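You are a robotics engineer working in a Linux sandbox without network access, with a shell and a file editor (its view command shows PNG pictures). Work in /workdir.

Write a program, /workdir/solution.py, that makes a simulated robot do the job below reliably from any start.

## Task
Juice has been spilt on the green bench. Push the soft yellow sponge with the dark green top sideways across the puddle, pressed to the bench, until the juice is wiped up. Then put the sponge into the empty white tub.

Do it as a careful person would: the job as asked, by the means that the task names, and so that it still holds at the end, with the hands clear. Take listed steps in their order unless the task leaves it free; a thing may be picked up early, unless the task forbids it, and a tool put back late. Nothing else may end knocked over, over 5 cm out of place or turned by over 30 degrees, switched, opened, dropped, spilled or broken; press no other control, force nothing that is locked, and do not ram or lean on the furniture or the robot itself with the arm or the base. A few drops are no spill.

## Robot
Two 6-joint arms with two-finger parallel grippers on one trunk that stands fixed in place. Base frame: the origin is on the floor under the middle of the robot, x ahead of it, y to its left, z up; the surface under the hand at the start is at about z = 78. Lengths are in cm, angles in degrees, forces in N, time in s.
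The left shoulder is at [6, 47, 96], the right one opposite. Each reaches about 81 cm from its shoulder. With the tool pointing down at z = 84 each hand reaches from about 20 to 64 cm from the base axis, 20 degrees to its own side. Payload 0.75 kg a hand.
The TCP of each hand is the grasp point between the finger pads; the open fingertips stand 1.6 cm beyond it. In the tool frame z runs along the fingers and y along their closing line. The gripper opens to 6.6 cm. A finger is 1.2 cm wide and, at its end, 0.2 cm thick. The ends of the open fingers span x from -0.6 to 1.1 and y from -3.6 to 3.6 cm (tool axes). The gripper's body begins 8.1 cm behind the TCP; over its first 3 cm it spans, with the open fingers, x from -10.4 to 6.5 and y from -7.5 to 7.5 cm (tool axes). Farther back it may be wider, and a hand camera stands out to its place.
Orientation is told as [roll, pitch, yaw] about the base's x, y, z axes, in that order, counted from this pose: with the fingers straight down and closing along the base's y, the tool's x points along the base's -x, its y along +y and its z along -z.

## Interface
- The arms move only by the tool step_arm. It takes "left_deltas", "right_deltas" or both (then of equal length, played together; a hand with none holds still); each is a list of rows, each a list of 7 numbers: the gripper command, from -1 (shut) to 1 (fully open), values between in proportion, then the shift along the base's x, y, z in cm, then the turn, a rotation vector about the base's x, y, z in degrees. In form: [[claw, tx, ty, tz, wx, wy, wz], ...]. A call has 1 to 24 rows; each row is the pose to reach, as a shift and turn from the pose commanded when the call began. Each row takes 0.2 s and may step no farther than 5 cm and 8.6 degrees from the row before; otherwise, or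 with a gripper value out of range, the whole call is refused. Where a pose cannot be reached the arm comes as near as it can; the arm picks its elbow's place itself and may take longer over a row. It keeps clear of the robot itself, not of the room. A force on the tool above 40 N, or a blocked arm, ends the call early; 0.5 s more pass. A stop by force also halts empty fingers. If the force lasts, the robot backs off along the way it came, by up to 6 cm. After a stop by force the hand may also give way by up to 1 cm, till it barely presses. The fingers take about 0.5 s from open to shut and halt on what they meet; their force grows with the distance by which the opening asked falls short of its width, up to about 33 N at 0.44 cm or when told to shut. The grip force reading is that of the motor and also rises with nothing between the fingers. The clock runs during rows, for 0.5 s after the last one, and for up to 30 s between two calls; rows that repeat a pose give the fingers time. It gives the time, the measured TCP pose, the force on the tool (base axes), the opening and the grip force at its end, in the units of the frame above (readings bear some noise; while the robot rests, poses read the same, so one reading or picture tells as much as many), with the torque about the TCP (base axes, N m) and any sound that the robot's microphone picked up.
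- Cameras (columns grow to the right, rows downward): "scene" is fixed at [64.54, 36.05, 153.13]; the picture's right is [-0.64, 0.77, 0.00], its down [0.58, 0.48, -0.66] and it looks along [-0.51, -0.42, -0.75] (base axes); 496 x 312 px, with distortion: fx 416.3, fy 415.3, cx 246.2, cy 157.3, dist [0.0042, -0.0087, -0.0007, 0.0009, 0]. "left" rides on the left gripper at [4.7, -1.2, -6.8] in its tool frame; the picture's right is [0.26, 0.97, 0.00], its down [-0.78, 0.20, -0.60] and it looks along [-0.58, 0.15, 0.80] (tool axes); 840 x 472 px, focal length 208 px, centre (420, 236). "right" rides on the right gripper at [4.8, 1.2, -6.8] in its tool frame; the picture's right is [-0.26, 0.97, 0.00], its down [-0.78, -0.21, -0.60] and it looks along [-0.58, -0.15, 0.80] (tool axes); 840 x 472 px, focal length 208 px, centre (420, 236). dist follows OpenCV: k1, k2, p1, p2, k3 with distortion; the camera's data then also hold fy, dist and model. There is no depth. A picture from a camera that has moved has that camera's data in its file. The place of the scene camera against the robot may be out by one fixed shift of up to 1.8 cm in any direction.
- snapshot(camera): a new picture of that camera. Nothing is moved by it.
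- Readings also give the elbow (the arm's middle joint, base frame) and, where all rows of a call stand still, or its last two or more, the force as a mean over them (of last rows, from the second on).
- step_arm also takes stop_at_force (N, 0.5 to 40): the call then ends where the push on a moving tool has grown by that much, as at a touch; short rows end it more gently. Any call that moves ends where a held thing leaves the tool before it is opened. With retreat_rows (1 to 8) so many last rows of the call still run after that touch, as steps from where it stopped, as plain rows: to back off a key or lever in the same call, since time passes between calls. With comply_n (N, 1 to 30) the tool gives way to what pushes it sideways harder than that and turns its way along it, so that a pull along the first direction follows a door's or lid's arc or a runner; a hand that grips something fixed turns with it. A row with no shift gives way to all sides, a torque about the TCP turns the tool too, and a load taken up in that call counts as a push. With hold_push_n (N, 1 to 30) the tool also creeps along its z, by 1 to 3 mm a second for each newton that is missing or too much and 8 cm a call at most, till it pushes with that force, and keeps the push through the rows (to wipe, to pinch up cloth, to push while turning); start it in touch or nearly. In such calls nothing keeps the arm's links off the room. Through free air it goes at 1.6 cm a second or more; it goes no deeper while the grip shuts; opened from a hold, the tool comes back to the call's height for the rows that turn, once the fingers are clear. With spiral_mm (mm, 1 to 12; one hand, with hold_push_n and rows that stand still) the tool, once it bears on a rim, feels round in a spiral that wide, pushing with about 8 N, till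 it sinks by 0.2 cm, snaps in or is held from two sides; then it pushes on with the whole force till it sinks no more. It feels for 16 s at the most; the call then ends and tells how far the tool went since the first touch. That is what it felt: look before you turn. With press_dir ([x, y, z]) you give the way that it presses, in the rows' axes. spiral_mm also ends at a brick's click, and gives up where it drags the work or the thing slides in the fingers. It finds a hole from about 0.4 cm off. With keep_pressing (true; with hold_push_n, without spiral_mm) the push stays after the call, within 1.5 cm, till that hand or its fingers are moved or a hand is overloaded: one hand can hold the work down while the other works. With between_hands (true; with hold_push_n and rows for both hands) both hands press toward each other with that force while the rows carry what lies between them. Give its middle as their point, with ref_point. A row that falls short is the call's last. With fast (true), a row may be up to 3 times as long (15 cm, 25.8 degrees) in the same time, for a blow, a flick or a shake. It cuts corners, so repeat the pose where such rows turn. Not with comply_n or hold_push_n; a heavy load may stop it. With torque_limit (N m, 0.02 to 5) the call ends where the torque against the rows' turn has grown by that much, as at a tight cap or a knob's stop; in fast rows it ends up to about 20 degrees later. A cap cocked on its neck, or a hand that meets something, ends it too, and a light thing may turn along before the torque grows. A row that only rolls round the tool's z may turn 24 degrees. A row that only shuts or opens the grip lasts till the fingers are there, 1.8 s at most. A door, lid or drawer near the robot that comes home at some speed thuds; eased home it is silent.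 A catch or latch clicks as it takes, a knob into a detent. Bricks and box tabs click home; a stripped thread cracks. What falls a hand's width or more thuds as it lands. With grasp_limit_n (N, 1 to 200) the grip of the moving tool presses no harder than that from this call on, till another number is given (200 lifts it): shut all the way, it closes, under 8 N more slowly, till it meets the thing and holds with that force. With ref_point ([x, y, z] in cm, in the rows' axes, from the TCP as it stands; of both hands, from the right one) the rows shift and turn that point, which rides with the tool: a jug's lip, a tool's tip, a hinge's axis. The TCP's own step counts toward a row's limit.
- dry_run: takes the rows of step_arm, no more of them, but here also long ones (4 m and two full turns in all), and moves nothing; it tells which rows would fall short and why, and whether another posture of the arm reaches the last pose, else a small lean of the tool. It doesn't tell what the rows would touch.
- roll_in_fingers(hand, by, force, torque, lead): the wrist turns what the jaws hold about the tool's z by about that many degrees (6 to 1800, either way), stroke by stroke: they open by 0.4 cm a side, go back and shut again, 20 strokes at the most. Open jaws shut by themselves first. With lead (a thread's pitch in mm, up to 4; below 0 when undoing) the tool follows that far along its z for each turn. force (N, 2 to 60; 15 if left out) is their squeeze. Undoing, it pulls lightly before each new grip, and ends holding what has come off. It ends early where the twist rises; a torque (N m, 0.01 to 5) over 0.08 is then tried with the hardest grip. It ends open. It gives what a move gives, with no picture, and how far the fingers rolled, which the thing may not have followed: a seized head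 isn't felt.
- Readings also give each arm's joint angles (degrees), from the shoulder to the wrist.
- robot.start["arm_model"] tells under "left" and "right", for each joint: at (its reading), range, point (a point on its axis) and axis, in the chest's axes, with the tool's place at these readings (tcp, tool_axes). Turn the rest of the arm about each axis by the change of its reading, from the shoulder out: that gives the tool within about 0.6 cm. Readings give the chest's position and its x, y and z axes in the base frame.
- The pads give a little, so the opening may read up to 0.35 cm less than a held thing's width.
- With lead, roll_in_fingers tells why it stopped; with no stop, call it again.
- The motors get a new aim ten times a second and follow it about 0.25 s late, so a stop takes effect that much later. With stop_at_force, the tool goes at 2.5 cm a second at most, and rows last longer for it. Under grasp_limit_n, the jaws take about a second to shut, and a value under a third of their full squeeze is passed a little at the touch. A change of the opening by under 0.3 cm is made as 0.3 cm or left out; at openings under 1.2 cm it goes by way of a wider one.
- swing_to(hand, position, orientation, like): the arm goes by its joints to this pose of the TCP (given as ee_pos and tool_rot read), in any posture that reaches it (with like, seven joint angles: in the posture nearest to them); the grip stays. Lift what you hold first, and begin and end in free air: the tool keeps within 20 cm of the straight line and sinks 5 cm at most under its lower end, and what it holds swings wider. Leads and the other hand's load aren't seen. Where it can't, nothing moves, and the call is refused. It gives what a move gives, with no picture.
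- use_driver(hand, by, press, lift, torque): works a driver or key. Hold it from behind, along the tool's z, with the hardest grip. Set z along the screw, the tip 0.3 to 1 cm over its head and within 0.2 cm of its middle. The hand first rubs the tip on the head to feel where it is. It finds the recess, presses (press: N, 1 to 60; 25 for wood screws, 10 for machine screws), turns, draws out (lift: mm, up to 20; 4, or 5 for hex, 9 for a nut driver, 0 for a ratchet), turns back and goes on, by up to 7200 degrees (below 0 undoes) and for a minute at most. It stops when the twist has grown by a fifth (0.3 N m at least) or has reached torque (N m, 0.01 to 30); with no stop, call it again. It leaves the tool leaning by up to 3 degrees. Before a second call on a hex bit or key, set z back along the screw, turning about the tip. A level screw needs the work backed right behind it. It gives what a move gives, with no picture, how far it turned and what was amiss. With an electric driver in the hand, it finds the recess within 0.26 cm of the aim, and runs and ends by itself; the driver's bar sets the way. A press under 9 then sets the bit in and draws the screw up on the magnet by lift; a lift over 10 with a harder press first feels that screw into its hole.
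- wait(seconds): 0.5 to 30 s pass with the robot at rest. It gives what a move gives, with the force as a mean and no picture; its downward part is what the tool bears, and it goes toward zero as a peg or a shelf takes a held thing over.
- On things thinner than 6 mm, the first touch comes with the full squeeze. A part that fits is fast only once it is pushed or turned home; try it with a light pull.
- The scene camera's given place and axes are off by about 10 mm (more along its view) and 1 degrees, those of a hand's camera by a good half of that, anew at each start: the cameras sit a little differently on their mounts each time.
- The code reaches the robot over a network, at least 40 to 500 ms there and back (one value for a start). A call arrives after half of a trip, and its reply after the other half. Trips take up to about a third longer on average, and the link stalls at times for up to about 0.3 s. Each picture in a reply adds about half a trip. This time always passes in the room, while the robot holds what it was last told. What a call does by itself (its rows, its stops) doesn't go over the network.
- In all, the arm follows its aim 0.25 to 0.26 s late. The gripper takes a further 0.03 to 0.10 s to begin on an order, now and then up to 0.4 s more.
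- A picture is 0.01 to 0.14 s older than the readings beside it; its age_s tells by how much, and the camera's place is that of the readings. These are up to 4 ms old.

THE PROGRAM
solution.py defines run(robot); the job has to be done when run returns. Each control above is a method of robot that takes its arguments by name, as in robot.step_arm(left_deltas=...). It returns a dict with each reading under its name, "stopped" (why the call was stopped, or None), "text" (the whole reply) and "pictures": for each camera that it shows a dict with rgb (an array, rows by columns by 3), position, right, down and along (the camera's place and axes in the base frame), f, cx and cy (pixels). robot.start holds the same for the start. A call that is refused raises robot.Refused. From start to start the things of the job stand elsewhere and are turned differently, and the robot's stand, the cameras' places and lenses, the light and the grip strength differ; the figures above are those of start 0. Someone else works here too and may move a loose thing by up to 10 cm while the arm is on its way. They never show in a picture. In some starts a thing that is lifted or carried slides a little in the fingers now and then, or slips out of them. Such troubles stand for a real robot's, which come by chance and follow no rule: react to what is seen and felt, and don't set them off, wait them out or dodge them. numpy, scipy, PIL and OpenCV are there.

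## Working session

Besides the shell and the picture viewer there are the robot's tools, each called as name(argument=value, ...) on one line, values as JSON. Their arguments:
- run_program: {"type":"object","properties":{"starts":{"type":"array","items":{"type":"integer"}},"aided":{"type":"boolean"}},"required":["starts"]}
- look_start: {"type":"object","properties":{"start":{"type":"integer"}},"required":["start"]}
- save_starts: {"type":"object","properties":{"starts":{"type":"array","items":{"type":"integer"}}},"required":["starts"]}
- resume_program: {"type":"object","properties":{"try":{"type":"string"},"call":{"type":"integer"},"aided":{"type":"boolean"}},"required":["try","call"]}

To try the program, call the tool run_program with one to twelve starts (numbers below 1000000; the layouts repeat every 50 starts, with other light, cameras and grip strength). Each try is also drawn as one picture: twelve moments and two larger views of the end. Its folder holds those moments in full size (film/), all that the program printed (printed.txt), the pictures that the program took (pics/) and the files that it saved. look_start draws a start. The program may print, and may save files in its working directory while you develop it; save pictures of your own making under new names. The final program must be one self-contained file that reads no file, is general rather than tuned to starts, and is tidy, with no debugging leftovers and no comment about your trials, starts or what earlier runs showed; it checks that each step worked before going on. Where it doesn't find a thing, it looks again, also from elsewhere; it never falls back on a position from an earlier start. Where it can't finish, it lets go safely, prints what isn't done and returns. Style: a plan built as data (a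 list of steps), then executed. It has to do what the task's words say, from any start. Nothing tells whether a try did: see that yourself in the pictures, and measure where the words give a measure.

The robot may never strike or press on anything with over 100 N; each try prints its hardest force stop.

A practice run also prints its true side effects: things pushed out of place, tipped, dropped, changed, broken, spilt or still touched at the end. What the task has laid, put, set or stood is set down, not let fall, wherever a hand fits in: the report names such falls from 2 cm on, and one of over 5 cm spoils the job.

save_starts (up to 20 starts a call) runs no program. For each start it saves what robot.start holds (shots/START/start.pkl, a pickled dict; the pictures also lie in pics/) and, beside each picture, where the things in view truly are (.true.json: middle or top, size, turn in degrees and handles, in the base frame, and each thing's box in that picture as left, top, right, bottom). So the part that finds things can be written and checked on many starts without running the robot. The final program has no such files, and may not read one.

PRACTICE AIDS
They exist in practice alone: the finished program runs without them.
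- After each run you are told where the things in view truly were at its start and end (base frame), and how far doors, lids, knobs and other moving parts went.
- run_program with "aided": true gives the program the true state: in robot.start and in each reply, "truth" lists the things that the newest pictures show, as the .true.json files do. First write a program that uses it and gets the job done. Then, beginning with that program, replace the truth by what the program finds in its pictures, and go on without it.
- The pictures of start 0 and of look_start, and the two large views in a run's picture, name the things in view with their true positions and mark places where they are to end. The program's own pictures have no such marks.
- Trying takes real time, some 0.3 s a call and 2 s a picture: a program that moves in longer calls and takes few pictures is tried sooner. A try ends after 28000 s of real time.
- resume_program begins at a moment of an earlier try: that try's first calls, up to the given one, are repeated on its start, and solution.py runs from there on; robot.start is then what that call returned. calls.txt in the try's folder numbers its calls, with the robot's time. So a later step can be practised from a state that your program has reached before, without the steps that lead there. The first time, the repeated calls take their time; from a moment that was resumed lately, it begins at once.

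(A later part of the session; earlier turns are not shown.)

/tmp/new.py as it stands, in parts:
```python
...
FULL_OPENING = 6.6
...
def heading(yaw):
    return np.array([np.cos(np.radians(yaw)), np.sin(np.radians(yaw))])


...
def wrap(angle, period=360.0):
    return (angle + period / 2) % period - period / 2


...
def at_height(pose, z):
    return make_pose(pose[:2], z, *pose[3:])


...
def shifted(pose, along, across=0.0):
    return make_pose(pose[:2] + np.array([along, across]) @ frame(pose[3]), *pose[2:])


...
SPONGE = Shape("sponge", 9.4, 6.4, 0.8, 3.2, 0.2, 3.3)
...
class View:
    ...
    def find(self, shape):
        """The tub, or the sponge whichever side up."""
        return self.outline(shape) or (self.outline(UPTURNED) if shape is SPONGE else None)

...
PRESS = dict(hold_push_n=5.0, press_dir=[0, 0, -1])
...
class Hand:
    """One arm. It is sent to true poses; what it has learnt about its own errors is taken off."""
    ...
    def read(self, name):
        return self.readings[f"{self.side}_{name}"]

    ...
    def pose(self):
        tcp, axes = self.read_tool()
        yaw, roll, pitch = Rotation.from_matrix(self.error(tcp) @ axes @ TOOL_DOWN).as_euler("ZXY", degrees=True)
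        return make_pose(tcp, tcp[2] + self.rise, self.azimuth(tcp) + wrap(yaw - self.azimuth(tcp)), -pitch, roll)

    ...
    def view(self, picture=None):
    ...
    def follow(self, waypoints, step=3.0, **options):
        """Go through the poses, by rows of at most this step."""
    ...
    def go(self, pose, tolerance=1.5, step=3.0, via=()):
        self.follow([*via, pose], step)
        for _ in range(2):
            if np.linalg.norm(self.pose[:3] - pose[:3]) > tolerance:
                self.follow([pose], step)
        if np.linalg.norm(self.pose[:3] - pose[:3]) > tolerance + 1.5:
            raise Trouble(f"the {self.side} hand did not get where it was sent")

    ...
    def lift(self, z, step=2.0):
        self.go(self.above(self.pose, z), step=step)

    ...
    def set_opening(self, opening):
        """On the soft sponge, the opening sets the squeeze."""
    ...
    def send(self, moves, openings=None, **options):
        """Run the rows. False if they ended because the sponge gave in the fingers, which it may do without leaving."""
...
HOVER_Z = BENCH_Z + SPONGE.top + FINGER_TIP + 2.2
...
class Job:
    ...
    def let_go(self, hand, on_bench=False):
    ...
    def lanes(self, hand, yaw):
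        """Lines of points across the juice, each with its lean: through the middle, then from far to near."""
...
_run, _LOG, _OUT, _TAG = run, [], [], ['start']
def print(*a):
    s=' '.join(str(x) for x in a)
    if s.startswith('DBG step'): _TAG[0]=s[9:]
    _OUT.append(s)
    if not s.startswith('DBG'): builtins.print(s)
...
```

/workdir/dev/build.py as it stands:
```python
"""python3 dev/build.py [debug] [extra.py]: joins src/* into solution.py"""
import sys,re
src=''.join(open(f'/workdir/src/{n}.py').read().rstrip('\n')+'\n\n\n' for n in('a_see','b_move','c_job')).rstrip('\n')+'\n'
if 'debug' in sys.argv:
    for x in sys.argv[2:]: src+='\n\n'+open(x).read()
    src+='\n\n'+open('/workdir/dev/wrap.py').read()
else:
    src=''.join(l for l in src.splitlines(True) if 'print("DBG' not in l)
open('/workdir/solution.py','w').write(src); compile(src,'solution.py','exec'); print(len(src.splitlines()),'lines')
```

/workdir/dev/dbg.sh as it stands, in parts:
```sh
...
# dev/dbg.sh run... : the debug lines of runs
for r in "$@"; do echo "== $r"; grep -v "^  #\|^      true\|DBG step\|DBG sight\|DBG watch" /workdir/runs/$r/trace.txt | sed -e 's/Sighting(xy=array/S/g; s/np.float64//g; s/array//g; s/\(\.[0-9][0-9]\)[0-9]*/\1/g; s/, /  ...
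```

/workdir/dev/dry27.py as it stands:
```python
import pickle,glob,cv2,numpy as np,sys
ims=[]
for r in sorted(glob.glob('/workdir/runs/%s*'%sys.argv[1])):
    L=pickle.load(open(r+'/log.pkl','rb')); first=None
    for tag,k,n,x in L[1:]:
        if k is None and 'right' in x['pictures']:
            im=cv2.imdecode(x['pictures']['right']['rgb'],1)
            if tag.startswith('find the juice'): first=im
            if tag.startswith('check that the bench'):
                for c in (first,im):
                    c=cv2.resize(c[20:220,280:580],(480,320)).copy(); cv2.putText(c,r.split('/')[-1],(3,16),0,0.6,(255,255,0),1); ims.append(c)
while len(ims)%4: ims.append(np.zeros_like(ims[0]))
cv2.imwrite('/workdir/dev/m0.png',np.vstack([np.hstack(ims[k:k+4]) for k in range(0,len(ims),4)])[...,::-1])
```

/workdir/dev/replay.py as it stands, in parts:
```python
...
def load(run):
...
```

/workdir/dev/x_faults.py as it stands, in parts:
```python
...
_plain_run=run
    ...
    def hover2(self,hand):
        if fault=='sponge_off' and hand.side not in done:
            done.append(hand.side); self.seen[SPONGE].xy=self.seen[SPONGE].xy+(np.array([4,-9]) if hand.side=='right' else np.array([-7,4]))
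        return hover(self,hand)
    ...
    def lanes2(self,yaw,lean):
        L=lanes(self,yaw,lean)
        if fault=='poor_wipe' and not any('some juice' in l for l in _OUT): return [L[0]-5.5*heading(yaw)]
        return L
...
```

```bash
cd /workdir && python3 dev/skew.py 031; for r in runs/031_*; do echo $r $(grep -a "DBG entry\|DBG skew\|DBG hidden" $r/trace.txt | sed 's/np.float64//g; s/\([0-9]\.[0-9][0-9]\)[0-9]*/\1/g; s/DBG//'); done; for r in 031_start48 031_start35; do sed -n '/DBG step wipe/,/DBG step see which/p' runs/$r/trace.txt | grep -v "true tub\|watch" | awk '/snap/{getline; next} {print}' | cut -c1-150; done; python3 dev/dry27.py 031_
```

```text
031_start35 [52.03  1.4 ] grasp 16 wipe 20 skew -1 along 0.8 across -0.2 top 81.2 stops 2 ['0.0'] []
031_start41 [46.69  2.81] grasp 16 wipe 16 skew -2 along 1.3 across -0.2 top 81.2 stops 1 ['0.0'] []
031_start46 [46.49  2.74] grasp 16 wipe 16 skew -1 along 1.6 across 0.0 top 81.2 stops 0 ['0.0'] []
031_start48 [46.58  2.1 ] grasp 16 wipe 16 skew 0 along 1.6 across 0.2 top 81.2 stops 0 ['0.0'] []
031_start62 [51.49 -7.57] grasp 12 wipe 12 skew 11 along 1.4 across 0.4 top 81.2 stops 0 ['0.0'] []
031_start77 [51.34 -6.81] grasp 12 wipe 12 skew -5 along 0.7 across -0.5 top 81.2 stops 1 ['0.0'] []
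runs/031_start35 entry (array([ 1.11, -0.18]), 0.88, (-0.00), (-2.87)) skew -1.06 hidden 0.0 entry (array([ 1.1 , -0.02]), 0.91, (-0.04), (-1.63))
runs/031_start41 entry (array([ 1.4 , -0.09]), 0.88, (0.02), (-4.53)) skew -0.86 hidden 0.0 entry (array([ 0.86, -0.28]), 0.91, (-0.04), (-2.11))
runs/031_start46 entry (array([ 1.3 , -0.08]), 0.91, (-0.05), (-0.90)) skew 1.02 hidden 0.0 entry (array([ 1.15, -0.11]), 0.88, (-0.07), (-2.64))
runs/031_start48 entry (array([ 1.63, -0.06]), 0.91, (-0.02), (-2.14)) skew 0.28 hidden 0.0 entry (array([ 0.86, -0.32]), 0.86, (0.01), (-2.90))
runs/031_start62 entry (array([1.43, 0.19]), 0.91, (0.06), (3.36)) skew 2.41 hidden 0.0 entry (array([ 1.1 , -0.16]), 0.91, (0.01), (-1.22))
runs/031_start77 entry (array([1.6 , 0.13]), 0.94, (0.02), (1.11)) skew 0.46 hidden 0.0 entry (array([ 1.21, -0.12]), 0.91, (0.01), (-2.27))
DBG step wipe the juice up
  #34 t40.7 r n11 d[17.93  1.45 -0.78] -> [51.77, -3.66, 84.03] rot [4.7, -14.9, 49.4] F [-21.6, -17.6, 0.4] w 3.95 g 6.6   
      true sponge [52.6, -2.4, 82.4] top 84.3 corners [[47.5, -3.3, 81.4], [52.0, -7.5, 81.3], [57.8, -1.2, 83.6], [53.2, 3.0, 81.1]]
  #36 t42.7 r n5 d[-0.2  -0.17 -3.75] -> [51.93, -3.81, 80.89] rot [2.3, -15.7, 50.0] F [6.2, 5.3, 6.4] w 3.98 g 6.8   
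      true sponge [52.7, -2.5, 79.6] top 81.2 corners [[47.7, -3.6, 78.4], [52.2, -7.7, 78.4], [58.0, -1.3, 78.3], [53.4, 2.8, 80.9]]
  #37 t44.5 r n6 d[0. 0. 0.] -> [51.99, -3.74, 80.71] rot [2.2, -16.0, 50.0] F [-4.3, -4.9, 8.6] w 3.98 g 7.2 P  
      true sponge [52.7, -2.5, 79.6] top 81.2 corners [[47.7, -3.6, 78.3], [52.1, -7.7, 78.4], [58.0, -1.3, 80.9], [53.4, 2.8, 80.9]]
DBG stroke [51.82 -3.74 41.79  4.53] 50.50037542879685 16.0
  #39 t48.4 r n14 d[-10.16   8.22   0.01] -> [43.23, 3.62, 80.5] rot [1.4, -16.0, 49.4] F [-7.8, -20.7, 7.6] w 3.93 g 8.0 P  
      true sponge [44.2, 4.8, 79.6] top 81.4 corners [[39.2, 3.7, 80.5], [43.5, -0.4, 78.3], [49.5, 5.9, 78.6], [44.9, 10.1, 80.9]]
  #40 t50.5 r n7 d[-0.  0.  0.] -> [42.22, 4.35, 80.45] rot [1.6, -15.9, 49.9] F [-10.0, -17.2, 8.2] w 3.93 g 7.3 P  
      true sponge [43.1, 5.6, 79.6] top 81.3 corners [[38.2, 4.5, 80.6], [42.4, 0.5, 78.3], [48.3, 6.8, 78.4], [43.9, 11.0, 78.4]]
DBG stroke [44.54  5.52 53.42 -1.8 ] 50.50037542879685 24.0
  #42 t54.6 r n15 d[11.14 -6.09 -0.05] -> [51.44, 0.08, 80.36] rot [4.2, -23.3, 50.2] F [-22.3, -11.2, 8.5] w 3.95 g 8.4 P  
      true sponge [52.0, 1.6, 79.6] top 81.4 corners [[47.0, 0.2, 78.3], [51.5, -3.6, 80.3], [57.2, 2.9, 80.9], [52.5, 7.0, 78.6]]
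  #43 t56.6 r n7 d[ 0. -0.  0.] -> [53.07, -1.3, 80.14] rot [3.5, -23.4, 49.5] F [17.9, 15.9, 10.0] w 3.99 g 9.6 P  
      true sponge [53.7, 0.2, 79.6] top 81.4 corners [[48.8, -1.3, 78.2], [53.2, -5.0, 80.2], [59.0, 1.6, 78.5], [54.4, 5.5, 78.5]]
DBG stroke [50.6  -5.22 40.18  3.37] 50.50037542879685 16.0
  #45 t61.5 r n19 d[-12.84   4.59   0.09] -> [42.05, 1.93, 80.05] rot [1.3, -15.6, 49.1] F [-5.0, -20.9, 9.2] w 3.98 g 9.5 P  
      true sponge [43.0, 3.2, 79.6] top 81.6 corners [[38.0, 2.0, 80.3], [41.7, -1.8, 78.8], [48.3, 4.5, 78.8], [43.5, 8.5, 81.0]]
  #46 t63.6 r n7 d[-0.  0.  0.] -> [40.37, 3.22, 80.01] rot [1.9, -15.3, 50.0] F [8.6, 10.1, 12.3] w 3.89 g 6.2 P  
      true sponge [41.3, 4.5, 79.6] top 81.5 corners [[36.3, 3.3, 80.3], [40.5, -0.5, 79.4], [46.5, 5.9, 78.7], [42.0, 9.9, 78.5]]
  #47 t64.6 r n2 d[0.36 0.52 5.96] -> [40.11, 2.82, 81.87] rot [1.7, -13.0, 50.0] F [1.1, -0.7, -8.4] w 3.92 g 6.9   
      true sponge [40.9, 4.1, 80.8] top 82.6 corners [[36.0, 2.8, 80.8], [40.2, -0.9, 82.0], [46.2, 5.5, 79.7], [41.4, 9.5, 82.1]]
  #48 t65.5 r n1 d[0.11 0.19 1.45] -> [40.33, 3.2, 83.73] rot [2.0, -15.2, 49.9] F [14.0, 19.9, -5.0] w 3.91 g 6.4   
      true sponge [41.2, 4.6, 82.5] top 84.4 corners [[36.3, 3.3, 82.4], [40.3, -0.5, 83.6], [46.4, 6.0, 81.6], [41.8, 10.0, 81.4]]
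DBG step see which hand is to take over
DBG step wipe the juice up
  #35 t42.5 r n13 d[16.52 12.27 -0.96] -> [57.31, -4.13, 83.02] rot [2.0, -28.5, 45.8] F [-23.4, -17.4, 0.3] w 3.98 g 6.4   
      true sponge [58.4, -3.5, 82.1] top 84.5 corners [[53.4, -4.7, 82.6], [57.1, -8.7, 82.5], [63.8, -2.5, 81.7], [59.5, 1.9, 81.8]]
  #37 t44.6 r n3 d[-0.12 -0.01 -2.8 ] -> [57.65, -4.22, 80.93] rot [-0.4, -29.9, 46.9] F [1.0, 0.3, 4.6] w 3.90 g 7.8   
      true sponge [58.8, -3.6, 80.1] top 82.4 corners [[53.8, -4.7, 80.8], [57.6, -8.9, 80.8], [64.2, -2.7, 79.7], [59.9, 1.8, 79.5]]
  #38 t46.4 r n6 d[0. 0. 0.] -> [57.7, -4.12, 80.51] rot [-0.5, -30.4, 46.9] F [3.2, 1.7, 8.0] w 3.92 g 8.1 P  
      true sponge [58.9, -3.6, 79.9] top 82.0 corners [[53.9, -4.4, 79.5], [57.7, -8.8, 80.7], [64.2, -2.6, 79.2], [59.9, 1.8, 79.1]]
DBG stroke [57.47 -4.08 46.59  6.25] 46.477256318397075 28.0
  #40 t50.7 r n16 d[-11.06  10.32   0.01] -> [48.56, 4.85, 80.25] rot [-0.7, -30.2, 45.9] F [-8.6, -24.7, 10.6] w 3.95 g 8.6 P  
      true sponge [49.9, 5.1, 79.6] top 81.6 corners [[44.8, 4.1, 80.2], [49.1, -0.2, 78.4], [55.2, 6.0, 78.9], [51.0, 10.5, 78.5]]
  #41 t52.8 r n7 d[-0.  0.  0.] -> [47.1, 6.0, 80.22] rot [-0.1, -30.0, 46.5] F [-12.9, -19.1, 9.5] w 3.92 g 7.4 P  
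      true sponge [48.3, 6.4, 79.7] top 81.6 corners [[43.3, 5.4, 80.3], [47.5, 1.2, 78.3], [53.6, 7.4, 78.8], [49.3, 11.8, 78.7]]
DBG stroke [48.09  7.83 58.96 -2.5 ] 46.477256318397075 36.0
  #43 t57.7 r n19 d[11.81 -8.44 -0.05] -> [56.88, -0.41, 79.94] rot [2.9, -37.5, 45.9] F [-23.5, -9.8, 9.9] w 3.95 g 8.7 P  
      true sponge [57.9, 0.2, 79.7] top 81.9 corners [[52.8, -0.6, 78.3], [56.9, -5.1, 79.9], [63.3, 1.3, 78.9], [59.0, 5.6, 79.1]]
  #44 t59.7 r n7 d[ 0. -0.  0.] -> [58.76, -2.18, 79.84] rot [1.8, -37.6, 45.4] F [19.9, 13.4, 7.1] w 3.98 g 9.3 P  
      true sponge [59.8, -1.6, 79.7] top 81.8 corners [[54.8, -2.5, 78.2], [58.7, -6.9, 79.9], [65.2, -0.6, 78.9], [61.0, 3.7, 79.0]]
DBG stroke [55.83 -5.8  44.96  4.53] 46.477256318397075 20.0
  #46 t63.2 r n20 d[-13.73   6.64   0.09] -> [54.4, -4.03, 80.04] rot [-1.1, -22.9, 45.1] F [-12.4, -9.3, 1.4] w 4.03 g 6.8 P stopped in row 12 (right
      true sponge [55.5, -3.6, 79.7] top 81.5 corners [[50.4, -4.4, 80.3], [54.3, -8.7, 80.7], [60.8, -2.7, 78.5], [56.7, 1.8, 78.7]]
  #47 t64.3 r n17 d[-9.44  8.56 -0.2 ] -> [54.21, -3.81, 80.26] rot [-0.7, -22.7, 45.8] F [14.1, 12.3, 2.2] w 4.00 g 7.6 P stopped in row 3 (right han
      true sponge [55.2, -3.4, 79.6] top 81.4 corners [[50.2, -4.2, 80.6], [54.2, -8.5, 80.8], [60.5, -2.4, 78.4], [56.3, 2.0, 78.5]]
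  #48 t68.4 r n17 d[-9.25  8.34 -0.42] -> [47.16, 3.42, 79.9] rot [-0.9, -23.7, 45.6] F [-7.6, -21.9, 8.1] w 3.95 g 9.1 P  
      true sponge [48.3, 3.7, 79.6] top 81.4 corners [[43.3, 2.8, 80.2], [47.4, -1.4, 79.6], [53.6, 4.7, 78.6], [49.4, 9.1, 78.5]]
  #49 t70.4 r n7 d[-0.  0.  0.] -> [46.29, 4.1, 79.88] rot [-0.7, -23.7, 46.1] F [-14.4, -23.0, 9.2] w 3.95 g 8.1 P  
      true sponge [47.5, 4.4, 79.6] top 81.5 corners [[42.4, 3.5, 80.2], [46.5, -0.7, 79.6], [52.7, 5.5, 78.5], [48.5, 9.8, 78.5]]
  #50 t71.5 r n2 d[0.12 0.25 5.01] -> [45.19, 4.21, 80.71] rot [0.2, -20.6, 46.0] F [-3.3, -5.2, -7.6] w 3.92 g 7.3   
      true sponge [46.2, 4.7, 79.9] top 81.7 corners [[41.2, 3.7, 80.9], [45.1, -0.4, 81.0], [51.5, 5.7, 78.8], [47.2, 10.1, 78.9]]
  #51 t72.6 r n2 d[ 1.19 -0.5   2.55] -> [46.33, 4.01, 83.43] rot [-1.0, -23.6, 46.6] F [18.6, 24.6, -4.1] w 3.90 g 7.0   
      true sponge [47.4, 4.5, 82.5] top 84.4 corners [[42.4, 3.4, 83.3], [46.2, -0.7, 83.4], [52.7, 5.4, 81.7], [48.4, 9.9, 81.6]]
DBG step see which hand is to take over
```

View /workdir/dev/m0.png

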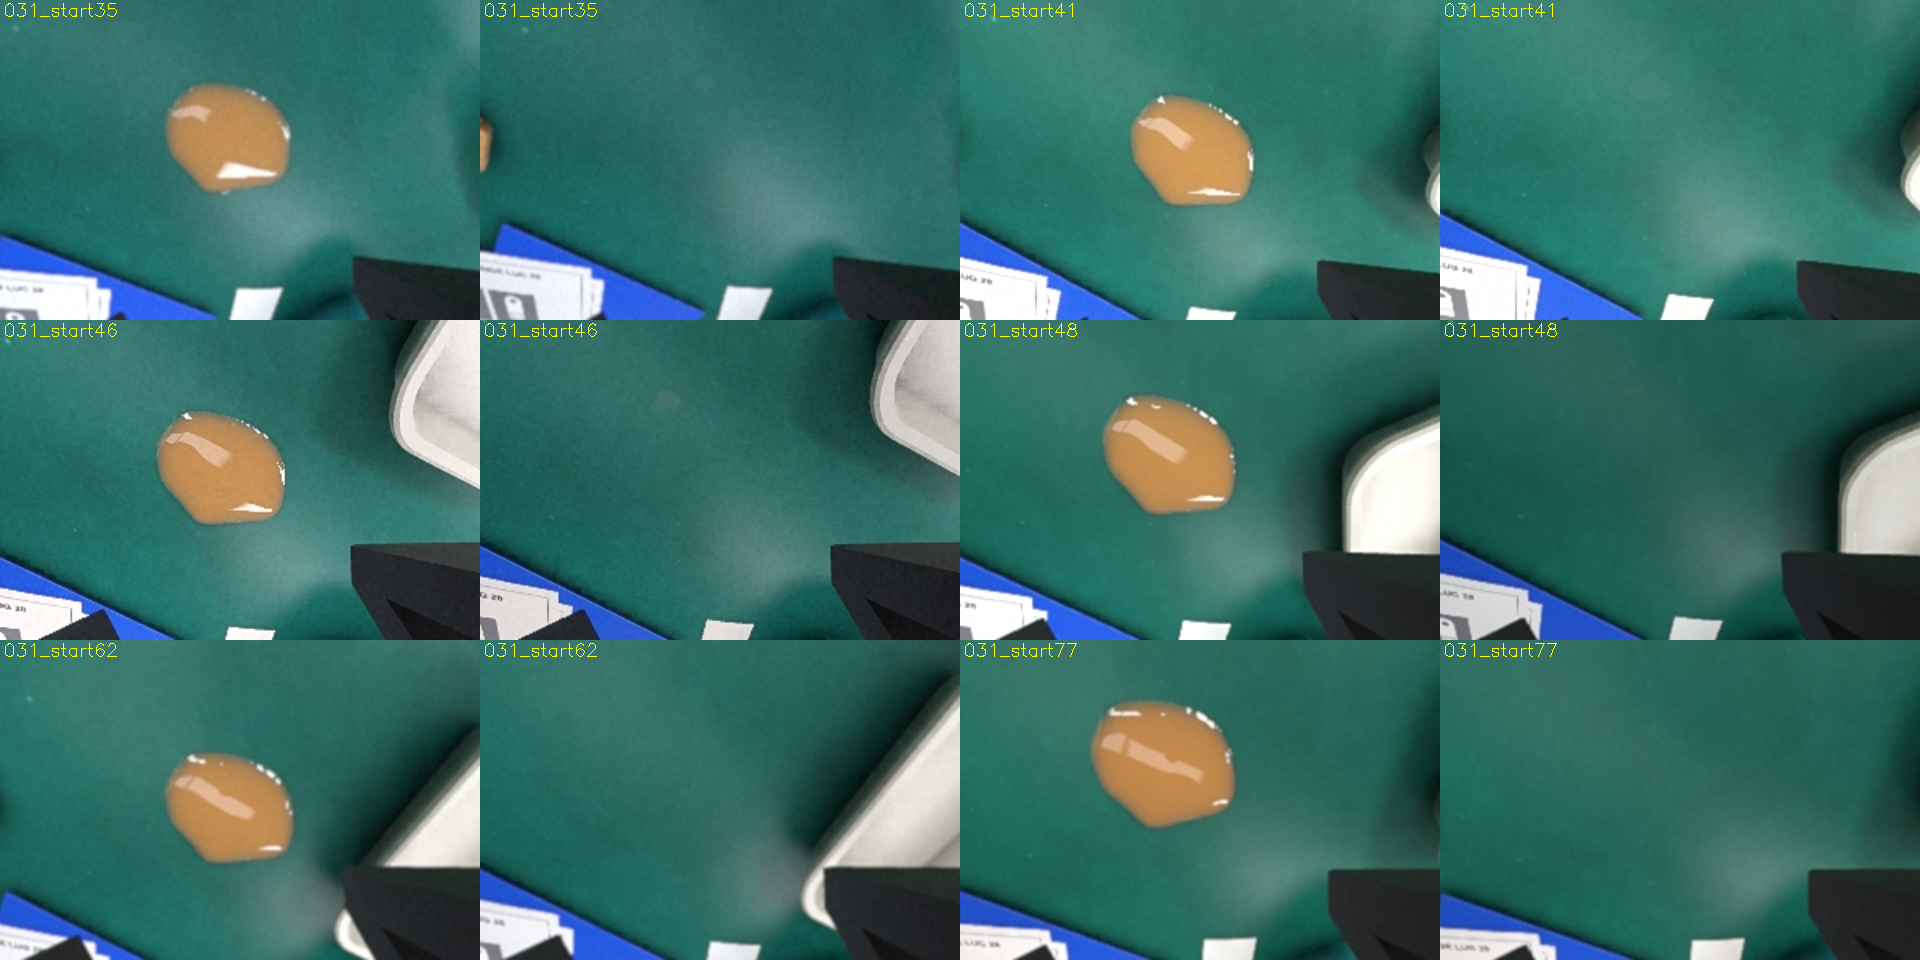

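```bash
cd /workdir && cat dev/x_faults.py; ls runs | grep 025
```

```text
FAULTS={(32.78, 13.5, 105.62): 'slip_wipe', (32.72, 13.69, 105.98): 'slip_tub', (27.86, 8.2, 109.42): 'tub_fwd', (28.43, 5.98, 108.61): 'tub_side', (32.96, 13.07, 102.04): 'sponge_off', (26.94, 10.82, 107.33): 'slip_relay', (37.51, 18.52, 102.13): 'poor_wipe', (33.02, 12.63, 102.1): 'slip_tub2'}

_plain_run=run
def run(robot):
    fault=min(FAULTS.items(),key=lambda kv:np.linalg.norm(np.array(kv[0])-robot.start['left_ee_pos']))[1]; print('FAULT',fault); done=[]
    follow=Hand.follow
    def slipping(self,waypoints,step=3.0,**o):
        goal=waypoints[-1]; here=self.pose
        tag={'slip_wipe':'wipe','slip_relay':'set the','slip_tub':'put the','slip_tub2':'put the'}.get(fault)
        if tag and not done and _TAG[0].startswith(tag) and self.holds and not o and np.linalg.norm(goal[:2]-here[:2])>6:
            done.append(1); share={'slip_tub':0.62,'slip_tub2':0.8}.get(fault,0.5)
            mid=(waypoints[1] if len(waypoints)==3 else here+share*(goal-here))
            follow(self,[mid],step); w=self.opening
            for op in (6.6,6.6,w,w): robot.step_arm(**{self.side+'_deltas':[[2*op/6.6-1,0,0,0,0,0,0]]*2})
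            waypoints=[goal]
        return follow(self,waypoints,step,**o)
    Hand.follow=slipping
    over=Job.over_tub
    def over_tub(self,hand):
        if fault.startswith('tub_') and not done:
            done.append(1); p=over(self,hand); t=self.seen[TUB]
            t.xy=t.xy-(9.5*heading(p[3]) if fault=='tub_fwd' else 9*heading(p[3]-70))
        return over(self,hand)
    Job.over_tub=over_tub
    hover=Job.hover_over_sponge
    def hover2(self,hand):
        if fault=='sponge_off' and hand.side not in done:
            done.append(hand.side); self.seen[SPONGE].xy=self.seen[SPONGE].xy+(np.array([4,-9]) if hand.side=='right' else np.array([-7,4]))
        return hover(self,hand)
    Job.hover_over_sponge=hover2
    lanes=Job.lanes
    def lanes2(self,yaw,lean):
        L=lanes(self,yaw,lean)
        if fault=='poor_wipe' and not any('some juice' in l for l in _OUT): return [L[0]-5.5*heading(yaw)]
        return L
    Job.lanes=lanes2
    _plain_run(robot)
025_start50
025_start53
025_start54
025_start56
025_start58
025_start60
025_start65
025_start66
```

```bash
cd /workdir && python3 - <<'E'
import pickle,glob
def pos(n): return tuple(pickle.load(open(sorted(glob.glob(f'/workdir/runs/*_start{n}/log.pkl'))[-1],'rb'))[0][3]['left_ee_pos'])
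s=open('dev/x_faults.py').read()
old=eval(s.split('\n')[0][7:])
print({n:old.get(pos(n)) for n in (50,53,54,56,58,60,65,66)})
old.update({pos(48):'wedge',pos(46):'wedge_blind',pos(41):'cling_tub',pos(77):'misaim'})
s='FAULTS=%r\n'%old+s.split('\n',1)[1]
s=s.replace("def hover2(self,hand):","def hover2(self,hand,leans):").replace("        return hover(self,hand)\n","""        p=hover(self,hand,leans)
        if fault=='misaim' and hand.side not in done:
            done.append(hand.side); return shifted(p,0,1.7)
        return p
""")
s=s.replace("def lanes2(self,yaw,lean):","def lanes2(self,hand,yaw):").replace("L=lanes(self,yaw,lean)","L=list(lanes(self,hand,yaw))").replace("[L[0]-5.5*heading(yaw)]","[(L[0][0]-6.5*heading(yaw),L[0][1])]")
s=s.replace("    _plain_run(robot)\n","""    let_go,square,slide=Job.let_go,Job.square_to_sponge,Job.slide_off
    def let_go2(self,hand,on_bench=False):
        if fault.startswith('wedge') and on_bench and not done:
            done.append(1); p=hand.pose; hard=dict(PRESS,hold_push_n=9.0)
            hand.send([np.zeros(6)]*6,**hard); q=hand.pose; q[3]-=42; hand.follow([q],step=1.0,**hard); hand.go(at_height(q,p[2]),0.6,step=0.8)
        return let_go(self,hand,on_bench)
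    def square2(self,hand):
        if fault=='wedge_blind' and len(done)==1: done.append(2); s=hand.view().find(SPONGE); print('FAULT skew',s and wrap(s.yaw-hand.pose[3],180)); return
        return square(self,hand)
    def slide2(self,hand,z):
        if fault=='cling_tub' and _TAG[0].startswith('put the') and not done:
            done.append(1); hand.set_opening(5.2); hand.opening=FULL_OPENING-1.4; hand.lift(HOVER_Z,step=0.8); hand.opening=FULL_OPENING; so=Hand.set_opening
            return False
        return slide(self,hand,z)
    Job.let_go,Job.square_to_sponge,Job.slide_off=let_go2,square2,slide2
    _plain_run(robot)
""")
open('dev/x_faults2.py','w').write(s)
E
python3 dev/build.py debug dev/x_faults2.py
```

```text
{50: 'slip_wipe', 53: 'slip_tub', 54: 'tub_fwd', 56: 'tub_side', 58: 'sponge_off', 60: 'slip_relay', 65: 'poor_wipe', 66: 'slip_tub2'}
1230 lines
```

run_program(starts=[48,46,41,77], aided=true)

```text
start 48: the program ran to its end; ended at 143 s after 105 calls; force stops 0; side effects: none; picture: runs/032_start48/film.png
truly, at the start (base frame, cm): sponge middle [35.0, -6.3, 79.6]; spare tub middle [38.7, 19.0, 80.7], turned 56.0 degrees; hinge lug middle [55.8, 25.7, 79.2], turned 178.0 degrees; hinge lug middle [57.9, 23.1, 79.2], turned -18.0 degrees; hinge lug middle [58.1, 27.4, 80.3], turned -43.0 degrees; hinge lug middle [59.0, 22.7, 79.5], turned 93.0 degrees; hinge lug middle [58.4, 26.5, 79.4], turned 1.0 degrees; hinge lug middle [56.8, 30.2, 78.5], turned -178.0 degrees; hinge lug middle [59.0, 23.1, 79.8], turned 178.0 degrees; turquoise parts tub middle [59.7, 30.8, 81.7], turned 82.0 degrees; hinge lug middle [59.7, 24.7, 79.8], turned 20.0 degrees; hinge lug middle [58.9, 27.6, 78.6], turned 169.0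 degrees; hinge lug middle [60.6, 22.3, 79.7], turned 99.0 degrees; hinge lug middle [58.8, 29.7, 79.6], turned -165.0 degrees; hinge lug middle [58.4, 30.8, 79.2], turned -86.0 degrees; hinge lug middle [59.4, 30.1, 79.2], turned -164.0 degrees
truly, at the end (base frame, cm): sponge middle [38.1, 18.4, 80.0]; spare tub middle [38.7, 19.0, 80.7], turned 56.0 degrees; hinge lug middle [56.0, 34.5, 80.0], turned 118.0 degrees; hinge lug middle [56.5, 33.0, 78.6], turned 100.0 degrees; hinge lug middle [56.8, 30.2, 78.5], turned -178.0 degrees; hinge lug middle [55.8, 25.7, 79.2], turned 178.0 degrees; hinge lug middle [58.1, 27.4, 80.3], turned -43.0 degrees; ink pad middle [54.6, -29.0, 78.9], turned 90.0 degrees; turquoise parts tub middle [59.7, 30.8, 81.7], turned 82.0 degrees; hinge lug middle [56.4, 35.0, 79.2], turned -140.0 degrees; hinge lug middle [58.4, 26.5, 79.4], turned 1.0 degrees; hinge lug middle [59.1, 35.8, 79.8], turned -39.0 degrees; hinge lug middle [58.4, 30.8, 79.2], turned -86.0 degrees; hinge lug middle [58.8, 29.7, 79.6], turned -165.0 degrees; hinge lug middle [58.9, 27.6, 78.6], turned 169.0 degrees; hinge lug middle [59.4, 30.1, 79.2], turned -164.0 degrees
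truly, parts that move: ink pad lid turns from 0 (shut) to 180 (open) degrees: 180 at the start, 180 to 180 on the way, 180 at the end
FAULT wedge
The juice is wiped up and the sponge is in the tub.

start 46: the program ran to its end; ended at 247 s after 194 calls; force stops 0; side effects: none; picture: runs/032_start46/film.png
truly, at the start (base frame, cm): sponge middle [36.8, -22.3, 79.6]; spare tub middle [30.6, 12.0, 80.7], turned -76.0 degrees; rubber stamp middle [54.0, -15.0, 81.9], turned -90.0 degrees; ink pad middle [54.6, -29.0, 78.9], turned 90.0 degrees; ink pad lid middle [62.0, -29.0, 79.5], turned to 180.0 degrees (shut 0.0, open 180.0); white paper scrap middle [59.5, 14.5, 78.1], its own corners [[63.5, 13.6, 78.0], [61.4, 18.1, 78.0], [55.5, 15.4, 78.0], [57.6, 10.9, 78.0]], 100% lying open; hinge lug middle [59.0, 23.1, 79.8], turned 178.0 degrees; hinge lug middle [58.1, 27.4, 80.3], turned -43.0 degrees
truly, at the end (base frame, cm): sponge middle [30.5, 11.1, 80.0]; spare tub middle [30.6, 12.0, 80.7], turned -76.0 degrees; ink pad middle [54.6, -29.0, 78.9], turned 90.0 degrees; hinge lug middle [56.0, 39.8, 78.9], turned -92.0 degrees; hinge lug middle [58.1, 27.4, 80.3], turned -43.0 degrees; turquoise parts tub middle [59.7, 30.8, 81.7], turned 82.0 degrees; rubber stamp middle [54.0, -15.0, 81.9], turned -90.0 degrees; hinge lug middle [59.1, 35.8, 79.8], turned -39.0 degrees; hinge lug middle [58.9, 27.6, 78.6], turned 169.0 degrees; hinge lug middle [58.8, 29.7, 79.6], turned -165.0 degrees; hinge lug middle [59.4, 30.1, 79.2], turned -164.0 degrees; hinge lug middle [59.7, 24.7, 79.8], turned 20.0 degrees; hinge lug middle [59.0, 23.1, 79.8], turned 178.0 degrees; hinge lug middle [60.0, 34.4, 79.4], turned -65.0 degrees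; hinge lug middle [60.1, 36.3, 79.2], turned -72.0 degrees; hinge lug middle [60.7, 37.4, 79.7], turned 171.0 degrees
truly, parts that move: ink pad lid turns from 0 (shut) to 180 (open) degrees: 180 at the start, 180 to 180 on the way, 180 at the end
FAULT wedge_blind
Could not wipe the juice up: the sponge keeps sliding in the right hand.
FAULT skew -0.5750639820418257
Could not wipe the juice up: the sponge keeps sliding in the right hand.
The juice is wiped up and the sponge is in the tub.

start 41: the program ran to its end; ended at 240 s after 165 calls; force stops 0; side effects: none; picture: runs/032_start41/film.png
truly, at the start (base frame, cm): sponge middle [29.8, -5.6, 79.6]; spare tub middle [29.2, 18.3, 80.7], turned 4.0 degrees; rubber stamp middle [54.0, -15.0, 81.9], turned -90.0 degrees; ink pad middle [54.6, -29.0, 78.9], turned 90.0 degrees; ink pad lid middle [62.0, -29.0, 79.5], turned to 180.0 degrees (shut 0.0, open 180.0); white paper scrap middle [59.5, 14.5, 78.1], its own corners [[63.5, 13.6, 78.0], [61.4, 18.1, 78.0], [55.5, 15.4, 78.0], [57.6, 10.9, 78.0]], 100% lying open; hinge lug middle [59.0, 23.1, 79.8], turned 178.0 degrees
truly, at the end (base frame, cm): sponge middle [29.7, 18.7, 80.0]; spare tub middle [29.1, 18.4, 80.7], turned 3.0 degrees; ink pad middle [54.6, -29.0, 78.9], turned 90.0 degrees; hinge lug middle [56.0, 39.8, 78.9], turned -92.0 degrees; rubber stamp middle [54.0, -15.0, 81.9], turned -90.0 degrees; turquoise parts tub middle [59.7, 30.8, 81.7], turned 82.0 degrees; hinge lug middle [59.4, 30.1, 79.2], turned -164.0 degrees; ink pad lid middle [62.0, -29.0, 79.5], turned to 180.0 degrees (shut 0.0, open 180.0); hinge lug middle [60.7, 37.4, 79.7], turned 171.0 degrees; hinge lug middle [62.2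, 32.6, 79.3], turned -129.0 degrees; hinge lug middle [62.1, 31.6, 78.6], turned -129.0 degrees; hinge lug middle [60.6, 39.2, 79.8], turned -125.0 degrees; hinge lug middle [62.5, 34.9, 79.8], turned -13.0 degrees; hinge lug middle [63.1, 30.1, 79.3], turned -24.0 degrees; hinge lug middle [63.4, 35.5, 78.6], turned -75.0 degrees; hinge lug middle [63.8, 27.2, 79.4], turned -37.0 degrees
truly, parts that move: ink pad lid turns from 0 (shut) to 180 (open) degrees: 180 at the start, 180 to 180 on the way, 180 at the end
FAULT cling_tub
Could not put the sponge into the tub: the sponge clings to the left hand.
The juice is wiped up and the sponge is in the tub.

start 77: the program ran to its end; ended at 193 s after 145 calls; force stops 0; side effects: none; picture: runs/032_start77/film.png
truly, at the start (base frame, cm): sponge middle [34.8, -29.4, 79.6]; spare tub middle [39.2, 14.4, 80.7], turned -63.0 degrees; hinge lug middle [59.2, 14.3, 79.8], turned 56.0 degrees; hinge lug middle [59.2, 16.0, 79.4], turned -39.0 degrees; hinge lug middle [59.8, 20.5, 79.2], turned 116.0 degrees; hinge lug middle [60.8, 21.1, 80.1], turned -62.0 degrees; hinge lug middle [60.7, 17.9, 79.2], turned 125.0 degrees; hinge lug middle [60.8, 15.7, 79.2], turned 178.0 degrees; hinge lug middle [59.2, 25.0, 79.7], turned 165.0 degrees; hinge lug middle [63.1, 17.4, 80.3], turned -43.0 degrees; hinge lug middle [61.0, 24.5, 80.0], turned 118.0 degrees; hinge lug middle [63.4, 16.5, 79.4], turned 1.0 degrees; hinge lug middle [61.8, 20.2, 78.5], turned -178.0 degrees; hinge lug middle [61.5, 23.0, 78.6], turned 100.0 degrees; hinge lug middle [64.0, 13.1, 79.8], turned 178.0 degrees; hinge lug middle [64.7, 14.7, 79.8], turned 20.0 degrees
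truly, at the end (base frame, cm): sponge middle [39.9, 13.6, 80.0]; spare tub middle [39.2, 14.4, 80.7], turned -64.0 degrees; rubber stamp middle [59.0, -25.0, 81.9], turned -90.0 degrees; hinge lug middle [61.0, 29.8, 78.9], turned -92.0 degrees; hinge lug middle [59.2, 25.0, 79.7], turned 165.0 degrees; ink pad middle [59.6, -39.0, 78.9], turned 90.0 degrees; hinge lug middle [60.6, 26.7, 79.9], turned -76.0 degrees; hinge lug middle [61.0, 24.5, 80.0], turned 118.0 degrees; hinge lug middle [60.8, 21.1, 80.1], turned -62.0 degrees; hinge lug middle [59.8, 20.5, 79.2], turned 116.0 degrees; hinge lug middle [61.4, 25.0, 79.2], turned -140.0 degrees; hinge lug middle [61.5, 23.0, 78.6], turned 100.0 degrees; hinge lug middle [63.6, 28.5, 78.5], turned -130.0 degrees; hinge lug middle [59.2, 16.0, 79.4], turned -39.0 degrees; hinge lug middle [64.1, 25.8, 79.8], turned -39.0 degrees; hinge lug middle [61.8, 20.2, 78.5], turned -178.0 degrees
truly, parts that move: ink pad lid turns from 0 (shut) to 180 (open) degrees: 180 at the start, 180 to 180 on the way, 180 at the end
FAULT misaim
Could not take the sponge: the fingers did not get round the sponge.
Could not take the sponge up: the fingers did not get round the sponge.
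The juice is wiped up and the sponge is in the tub.
```

```bash
cd /workdir && awk '/DBG step wipe/{p=1} /Could not|DBG step see/{p=0} p' runs/032_start46/trace.txt | grep -v "true tub\|watch" | awk '/snap/{getline; next} {print}' | sed 's/corners.*//; s/stopped in row \([0-9]*\).*/STOP \1/' | paste -sd' ' | sed 's/ #/\n#/g; s/DBG/\nDBG/g; s/  */ /g' | cut -c1-190; grep -a "DBG skew\|DBG between\|DBG entry\|held_at" runs/032_start4[68]/trace.txt | cut -c1-160
```

```text
DBG step wipe the juice up 
#32 t37.2 r n15 d[16.16 19.32 -1.09] -> [51.8, -3.0, 83.17] rot [0.1, -17.0, 50.4] F [-23.4, -22.4, 0.7] w 3.92 g 5.5 true sponge [52.7, -1.9, 81.6] top 83.5 
#34 t38.5 r n3 d[ 0.01 -0.16 -2.69] -> [52.12, -2.75, 81.28] rot [-0.6, -17.8, 51.0] F [6.2, 5.0, 5.6] w 3.94 g 5.8 true sponge [53.0, -1.7, 79.7] top 81.5 
#35 t41.0 r n6 d[0. 0. 0.] -> [52.16, -2.66, 80.83] rot [-0.9, -18.3, 51.5] F [8.9, 7.3, 2.0] w 3.97 g 6.5 P STOP 6 true sponge [53.0, -1.7, 79.6] top 81.2 
DBG stroke [51.89 -2.91 43.36 4.04] 50.817987761403835 18.0 
#37 t42.0 r n12 d[-8.8 6.7 0. ] -> [52.12, -2.72, 80.98] rot [-0.8, -17.9, 51.5] F [-17.0, -15.5, 0.6] w 3.94 g 6.3 P STOP 1 true sponge [53.0, -1.7, 79.7] top 81.3 
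#38 t43.0 r n20 d[-8.76 6.76 -0.15] -> [52.11, -2.68, 80.79] rot [-0.6, -18.2, 51.0] F [-5.5, -6.0, -1.3] w 4.02 g 6.0 P STOP 3 true sponge [53.0, -1.7, 79.6] top 81.2 
#39 t44.1 r n20 d[-8.75 6.72 0.04] -> [52.06, -2.73, 80.94] rot [-0.6, -17.9, 51.4] F [6.8, 7.7, 1.5] w 4.02 g 6.4 P STOP 3 true sponge [52.9, -1.7, 79.6] top 81.3 
#40 t44.9 r n20 d[-8.7 6.77 -0.11] -> [52.08, -2.73, 80.96] rot [-0.6, -18.0, 51.2] F [8.3, 8.0, 2.1] w 4.00 g 6.1 P STOP 2 true sponge [53.0, -1.7, 79.6] top 81.3 
#41 t45.8 r n20 d[-8.72 6.77 -0.13] -> [52.11, -2.7, 80.98] rot [-0.7, -18.1, 51.2] F [11.0, 11.8, 1.1] w 4.00 g 5.8 P STOP 2 true sponge [53.0, -1.7, 79.6] top 81.3 
DBG step wipe the juice up 
#79 t96.0 r n15 d[17.11 18.31 -0.84] -> [51.83, -2.83, 82.74] rot [1.2, -16.5, 50.7] F [-14.5, -12.3, 1.9] w 3.75 g 8.0 true sponge [52.7, -1.7, 82.1] top 83.9 
#81 t97.4 r n3 d[-0.14 -0.12 -2.89] -> [52.15, -2.98, 80.54] rot [-0.8, -17.5, 51.1] F [7.0, 6.4, 5.2] w 3.75 g 7.9 true sponge [53.1, -1.8, 79.9] top 81.7 
#82 t99.2 r n6 d[0. 0. 0.] -> [52.24, -2.83, 80.02] rot [-0.9, -18.2, 51.2] F [8.6, 6.3, 8.9] w 3.75 g 8.0 P true sponge [53.1, -1.7, 79.6] top 81.3 
DBG stroke [51.93 -2.86 43.4 4.09] 50.817987761403835 18.0 
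#84 t103.2 r n12 d[-8.8 6.87 0.02] -> [45.42, 2.75, 79.85] rot [-2.4, -18.0, 50.5] F [-1.0, -16.2, 9.5] w 4.00 g 10.0 P true sponge [46.4, 3.8, 79.6] top 81.3 
#85 t105.7 r n7 d[-0. 0. 0.] -> [44.38, 3.59, 79.83] rot [-1.9, -18.1, 50.9] F [10.9, 7.3, 10.6] w 3.94 g 8.1 P true sponge [45.4, 4.7, 79.6] top 81.3 
DBG stroke [44.63 6.39 53.55 -0.87] 50.817987761403835 26.0 
#87 t108.6 r n15 d[ 9.12 -4.42 -0.05] -> [45.36, 5.46, 79.79] rot [1.3, -24.6, 52.2] F [6.4, 9.3, 1.5] w 3.97 g 6.7 P STOP 10 true sponge [46.2, 6.7, 79.7] top 81.5 
#88 t111.4 r n11 d[ 8.19 -6.33 0.04] -> [52.33, 0.96, 79.73] rot [0.4, -27.2, 51.3] F [-25.4, -15.9, 9.2] w 3.94 g 9.2 P true sponge [53.2, 2.2, 79.7] top 81.7 
#89 t113.3 r n7 d[ 0. -0. 0.] -> [53.04, 0.29, 79.75] rot [0.4, -27.2, 51.1] F [-23.5, -17.8, 9.9] w 3.89 g 7.6 P true sponge [54.0, 1.6, 79.8] top 81.8 
DBG stroke [50.56 -4.54 42.81 1.78] 50.817987761403835 16.0 
#91 t116.5 r n16 d[-10.23 1.49 0. ] -> [50.36, -3.59, 79.87] rot [-2.2, -17.0, 49.4] F [-13.5, -12.3, 0.5] w 4.02 g 6.8 P STOP 12 true sponge [51.4, -2.4, 79.7] top 81.5 
#92 t117.5 r n18 d[-7.55 5.37 -0.12] -> [50.47, -3.84, 79.9] rot [-1.1, -16.7, 50.2] F [0.3, -0.4, 1.7] w 4.00 g 7.3 P STOP 3 true sponge [51.5, -2.6, 79.7] top 81.4 
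#93 t118.4 r n18 d[-7.66 5.62 -0.15] -> [50.51, -3.86, 79.93] rot [-1.0, -16.7, 50.2] F [-2.5, -2.1, 1.3] w 4.00 g 6.7 P STOP 2 true sponge [51.5, -2.7, 79.7] top 81.4 
#94 t119.5 r n18 d[-7.7 5.64 -0.18] -> [50.43, -3.93, 79.93] rot [-1.0, -16.5, 51.1] F [11.1, 11.0, 1.2] w 4.02 g 7.0 P STOP 3 true sponge [51.4, -2.7, 79.7] top 81.4 
#95 t120.5 r n18 d[-7.62 5.71 -0.18] -> [50.34, -4.08, 79.94] rot [-0.8, -15.9, 50.9] F [-12.6, -12.7, -1.0] w 4.00 g 6.4 P STOP 3 true sponge [51.3, -2.8, 79.7] top 81.4 
DBG step wipe the juice up 
#125 t160.2 r n15 d[16.86 17.17 -0.87] -> [51.87, -2.84, 83.06] rot [1.0, -16.8, 50.5] F [-25.3, -21.4, 1.4] w 3.86 g 5.9 true sponge [52.7, -1.8, 81.6] top 83.6 
#127 t161.6 r n3 d[-0.2 -0.14 -2.82] -> [52.14, -2.91, 81.1] rot [-0.8, -17.6, 51.2] F [5.8, 3.4, 4.9] w 3.89 g 6.6 true sponge [53.0, -1.9, 79.7] top 81.6 
#128 t163.4 r n6 d[0. 0. 0.] -> [52.17, -2.87, 80.64] rot [-0.9, -17.9, 51.2] F [-0.4, -1.0, 8.9] w 3.89 g 6.9 P true sponge [53.0, -1.9, 79.6] top 81.3 
DBG stroke [51.91 -2.89 43.38 4.06] 50.817987761403835 18.0 
#130 t166.7 r n12 d[-8.75 6.89 0.02] -> [45.69, 2.59, 80.36] rot [-2.7, -18.1, 50.4] F [9.4, -4.0, 9.2] w 3.92 g 7.5 P true sponge [46.9, 3.3, 79.6] top 81.6 
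#131 t168.7 r n7 d[-0. 0. 0.] -> [44.18, 3.76, 80.33] rot [-2.3, -18.1, 51.3] F [0.8, -6.2, 9.1] w 3.94 g 8.1 P true sponge [45.2, 4.6, 79.6] top 81.4 
DBG stroke [44.61 6.37 53.53 -0.9 ] 50.817987761403835 26.0 
#133 t172.6 r n15 d[ 9.3 -4.61 -0.05] -> [51.15, 0.99, 80.09] rot [1.5, -25.0, 51.7] F [-25.2, -14.5, 8.7] w 3.94 g 8.5 P true sponge [51.8, 2.2, 79.7] top 81.8 
#134 t174.5 r n7 d[ 0. -0. 0.] -> [52.88, -0.33, 79.75] rot [0.6, -25.3, 51.1] F [22.6, 21.2, 8.2] w 3.92 g 7.8 P true sponge [53.7, 0.9, 79.6] top 81.7 
DBG stroke [50.54 -4.57 42.79 1.75] 50.817987761403835 16.0 
#136 t178.5 r n15 d[-10.06 2.02 0.09] -> [45.08, 0.26, 79.74] rot [-2.2, -16.0, 50.1] F [14.4, 5.2, 10.6] w 3.94 g 8.1 P true sponge [46.1, 1.3, 79.6] top 81.7 
#137 t180.4 r n7 d[-0. 0. 0.] -> [43.53, 1.26, 79.71] rot [-1.6, -15.8, 50.9] F [2.7, -1.6, 9.0] w 3.92 g 8.4 P true sponge [44.5, 2.4, 79.6] top 81.7 
#138 t181.6 r n3 d[0.34 0.55 6.21] -> [42.61, 1.11, 81.68] rot [-0.9, -13.0, 51.0] F [-1.6, -3.8, -9.3] w 3.89 g 6.8 true sponge [43.5, 2.2, 80.7] top 82.4 
#139 t182.6 r n2 d[ 1.05 -0.17 1.7 ] -> [43.42, 1.33, 83.74] rot [-1.6, -15.5, 50.9] F [7.7, 9.6, -6.3] w 3.89 g 6.4 true sponge [44.3, 2.5, 82.6] top 84.4 
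runs/032_start46/trace.txt:DBG entry (array([ 1.37, -0.09]), 0.9166666666666666, np.float64(0.03754151440808306), np.float64(-1.9004802261154339))
runs/032_start46/trace.txt:DBG held_at [ 35.4  -22.37  81.03  44.18  16.31  -0.37] [ 0.45 -0.68] 0.05217984128294128
runs/032_start46/trace.txt:DBG between 0.0
runs/032_start46/trace.txt:DBG entry (array([ 1.32, -0.14]), 0.9166666666666666, np.float64(-0.05590440655678938), np.float64(-2.7270627209276768))
runs/032_start46/trace.txt:DBG held_at [ 34.77 -21.32  80.48   2.68  15.68  -0.28] [ 0.56 -0.69] 0.12549361874265372
runs/032_start46/trace.txt:DBG skew 0.4350632066881275
runs/032_start46/trace.txt:DBG between 0.0
runs/032_start46/trace.txt:DBG entry (array([ 1.34, -0.18]), 0.8888888888888888, np.float64(-0.0650074121642663), np.float64(-0.9407380165341408))
runs/032_start46/trace.txt:DBG held_at [ 35.02 -20.23  80.9    2.91  16.02   0.26] [ 0.64 -0.69] 0.1596038020745058
runs/032_start46/trace.txt:DBG skew 1.6503958182520932
runs/032_start46/trace.txt:DBG between 0.0
runs/032_start46/trace.txt:DBG entry (array([ 1.09, -0.23]), 0.8888888888888888, np.float64(0.013297587410369991), np.float64(-3.9179466685438626))
runs/032_start46/trace.txt:DBG held_at [ 28.91  -4.24  80.58 -83.77   7.93   0.03] [1.67 1.53] 0.0201945758791898
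runs/032_start46/trace.txt:DBG between 0.0
runs/032_start48/trace.txt:DBG entry (array([ 1.47, -0.02]), 0.9166666666666666, np.float64(-0.06324893528708063), np.float64(-1.0254762413752303))
runs/032_start48/trace.txt:DBG held_at [33.94 -5.61 80.67 -0.7  15.96 -0.14] [-2.55 -0.58] -0.06291090387671718
runs/032_start48/trace.txt:DBG skew 1.10964141603732
runs/032_start48/trace.txt:DBG between 0.0
runs/032_start48/trace.txt:DBG entry (array([ 0.84, -0.18]), 0.8888888888888888, np.float64(-0.016021984907147097), np.float64(-4.233824301253037))
runs/032_start48/trace.txt:DBG held_at [  31.97    3.26   80.89 -115.37    0.03    0.27] [4.23 0.12] -0.10794291687536246
runs/032_start48/trace.txt:DBG between 0.0
```

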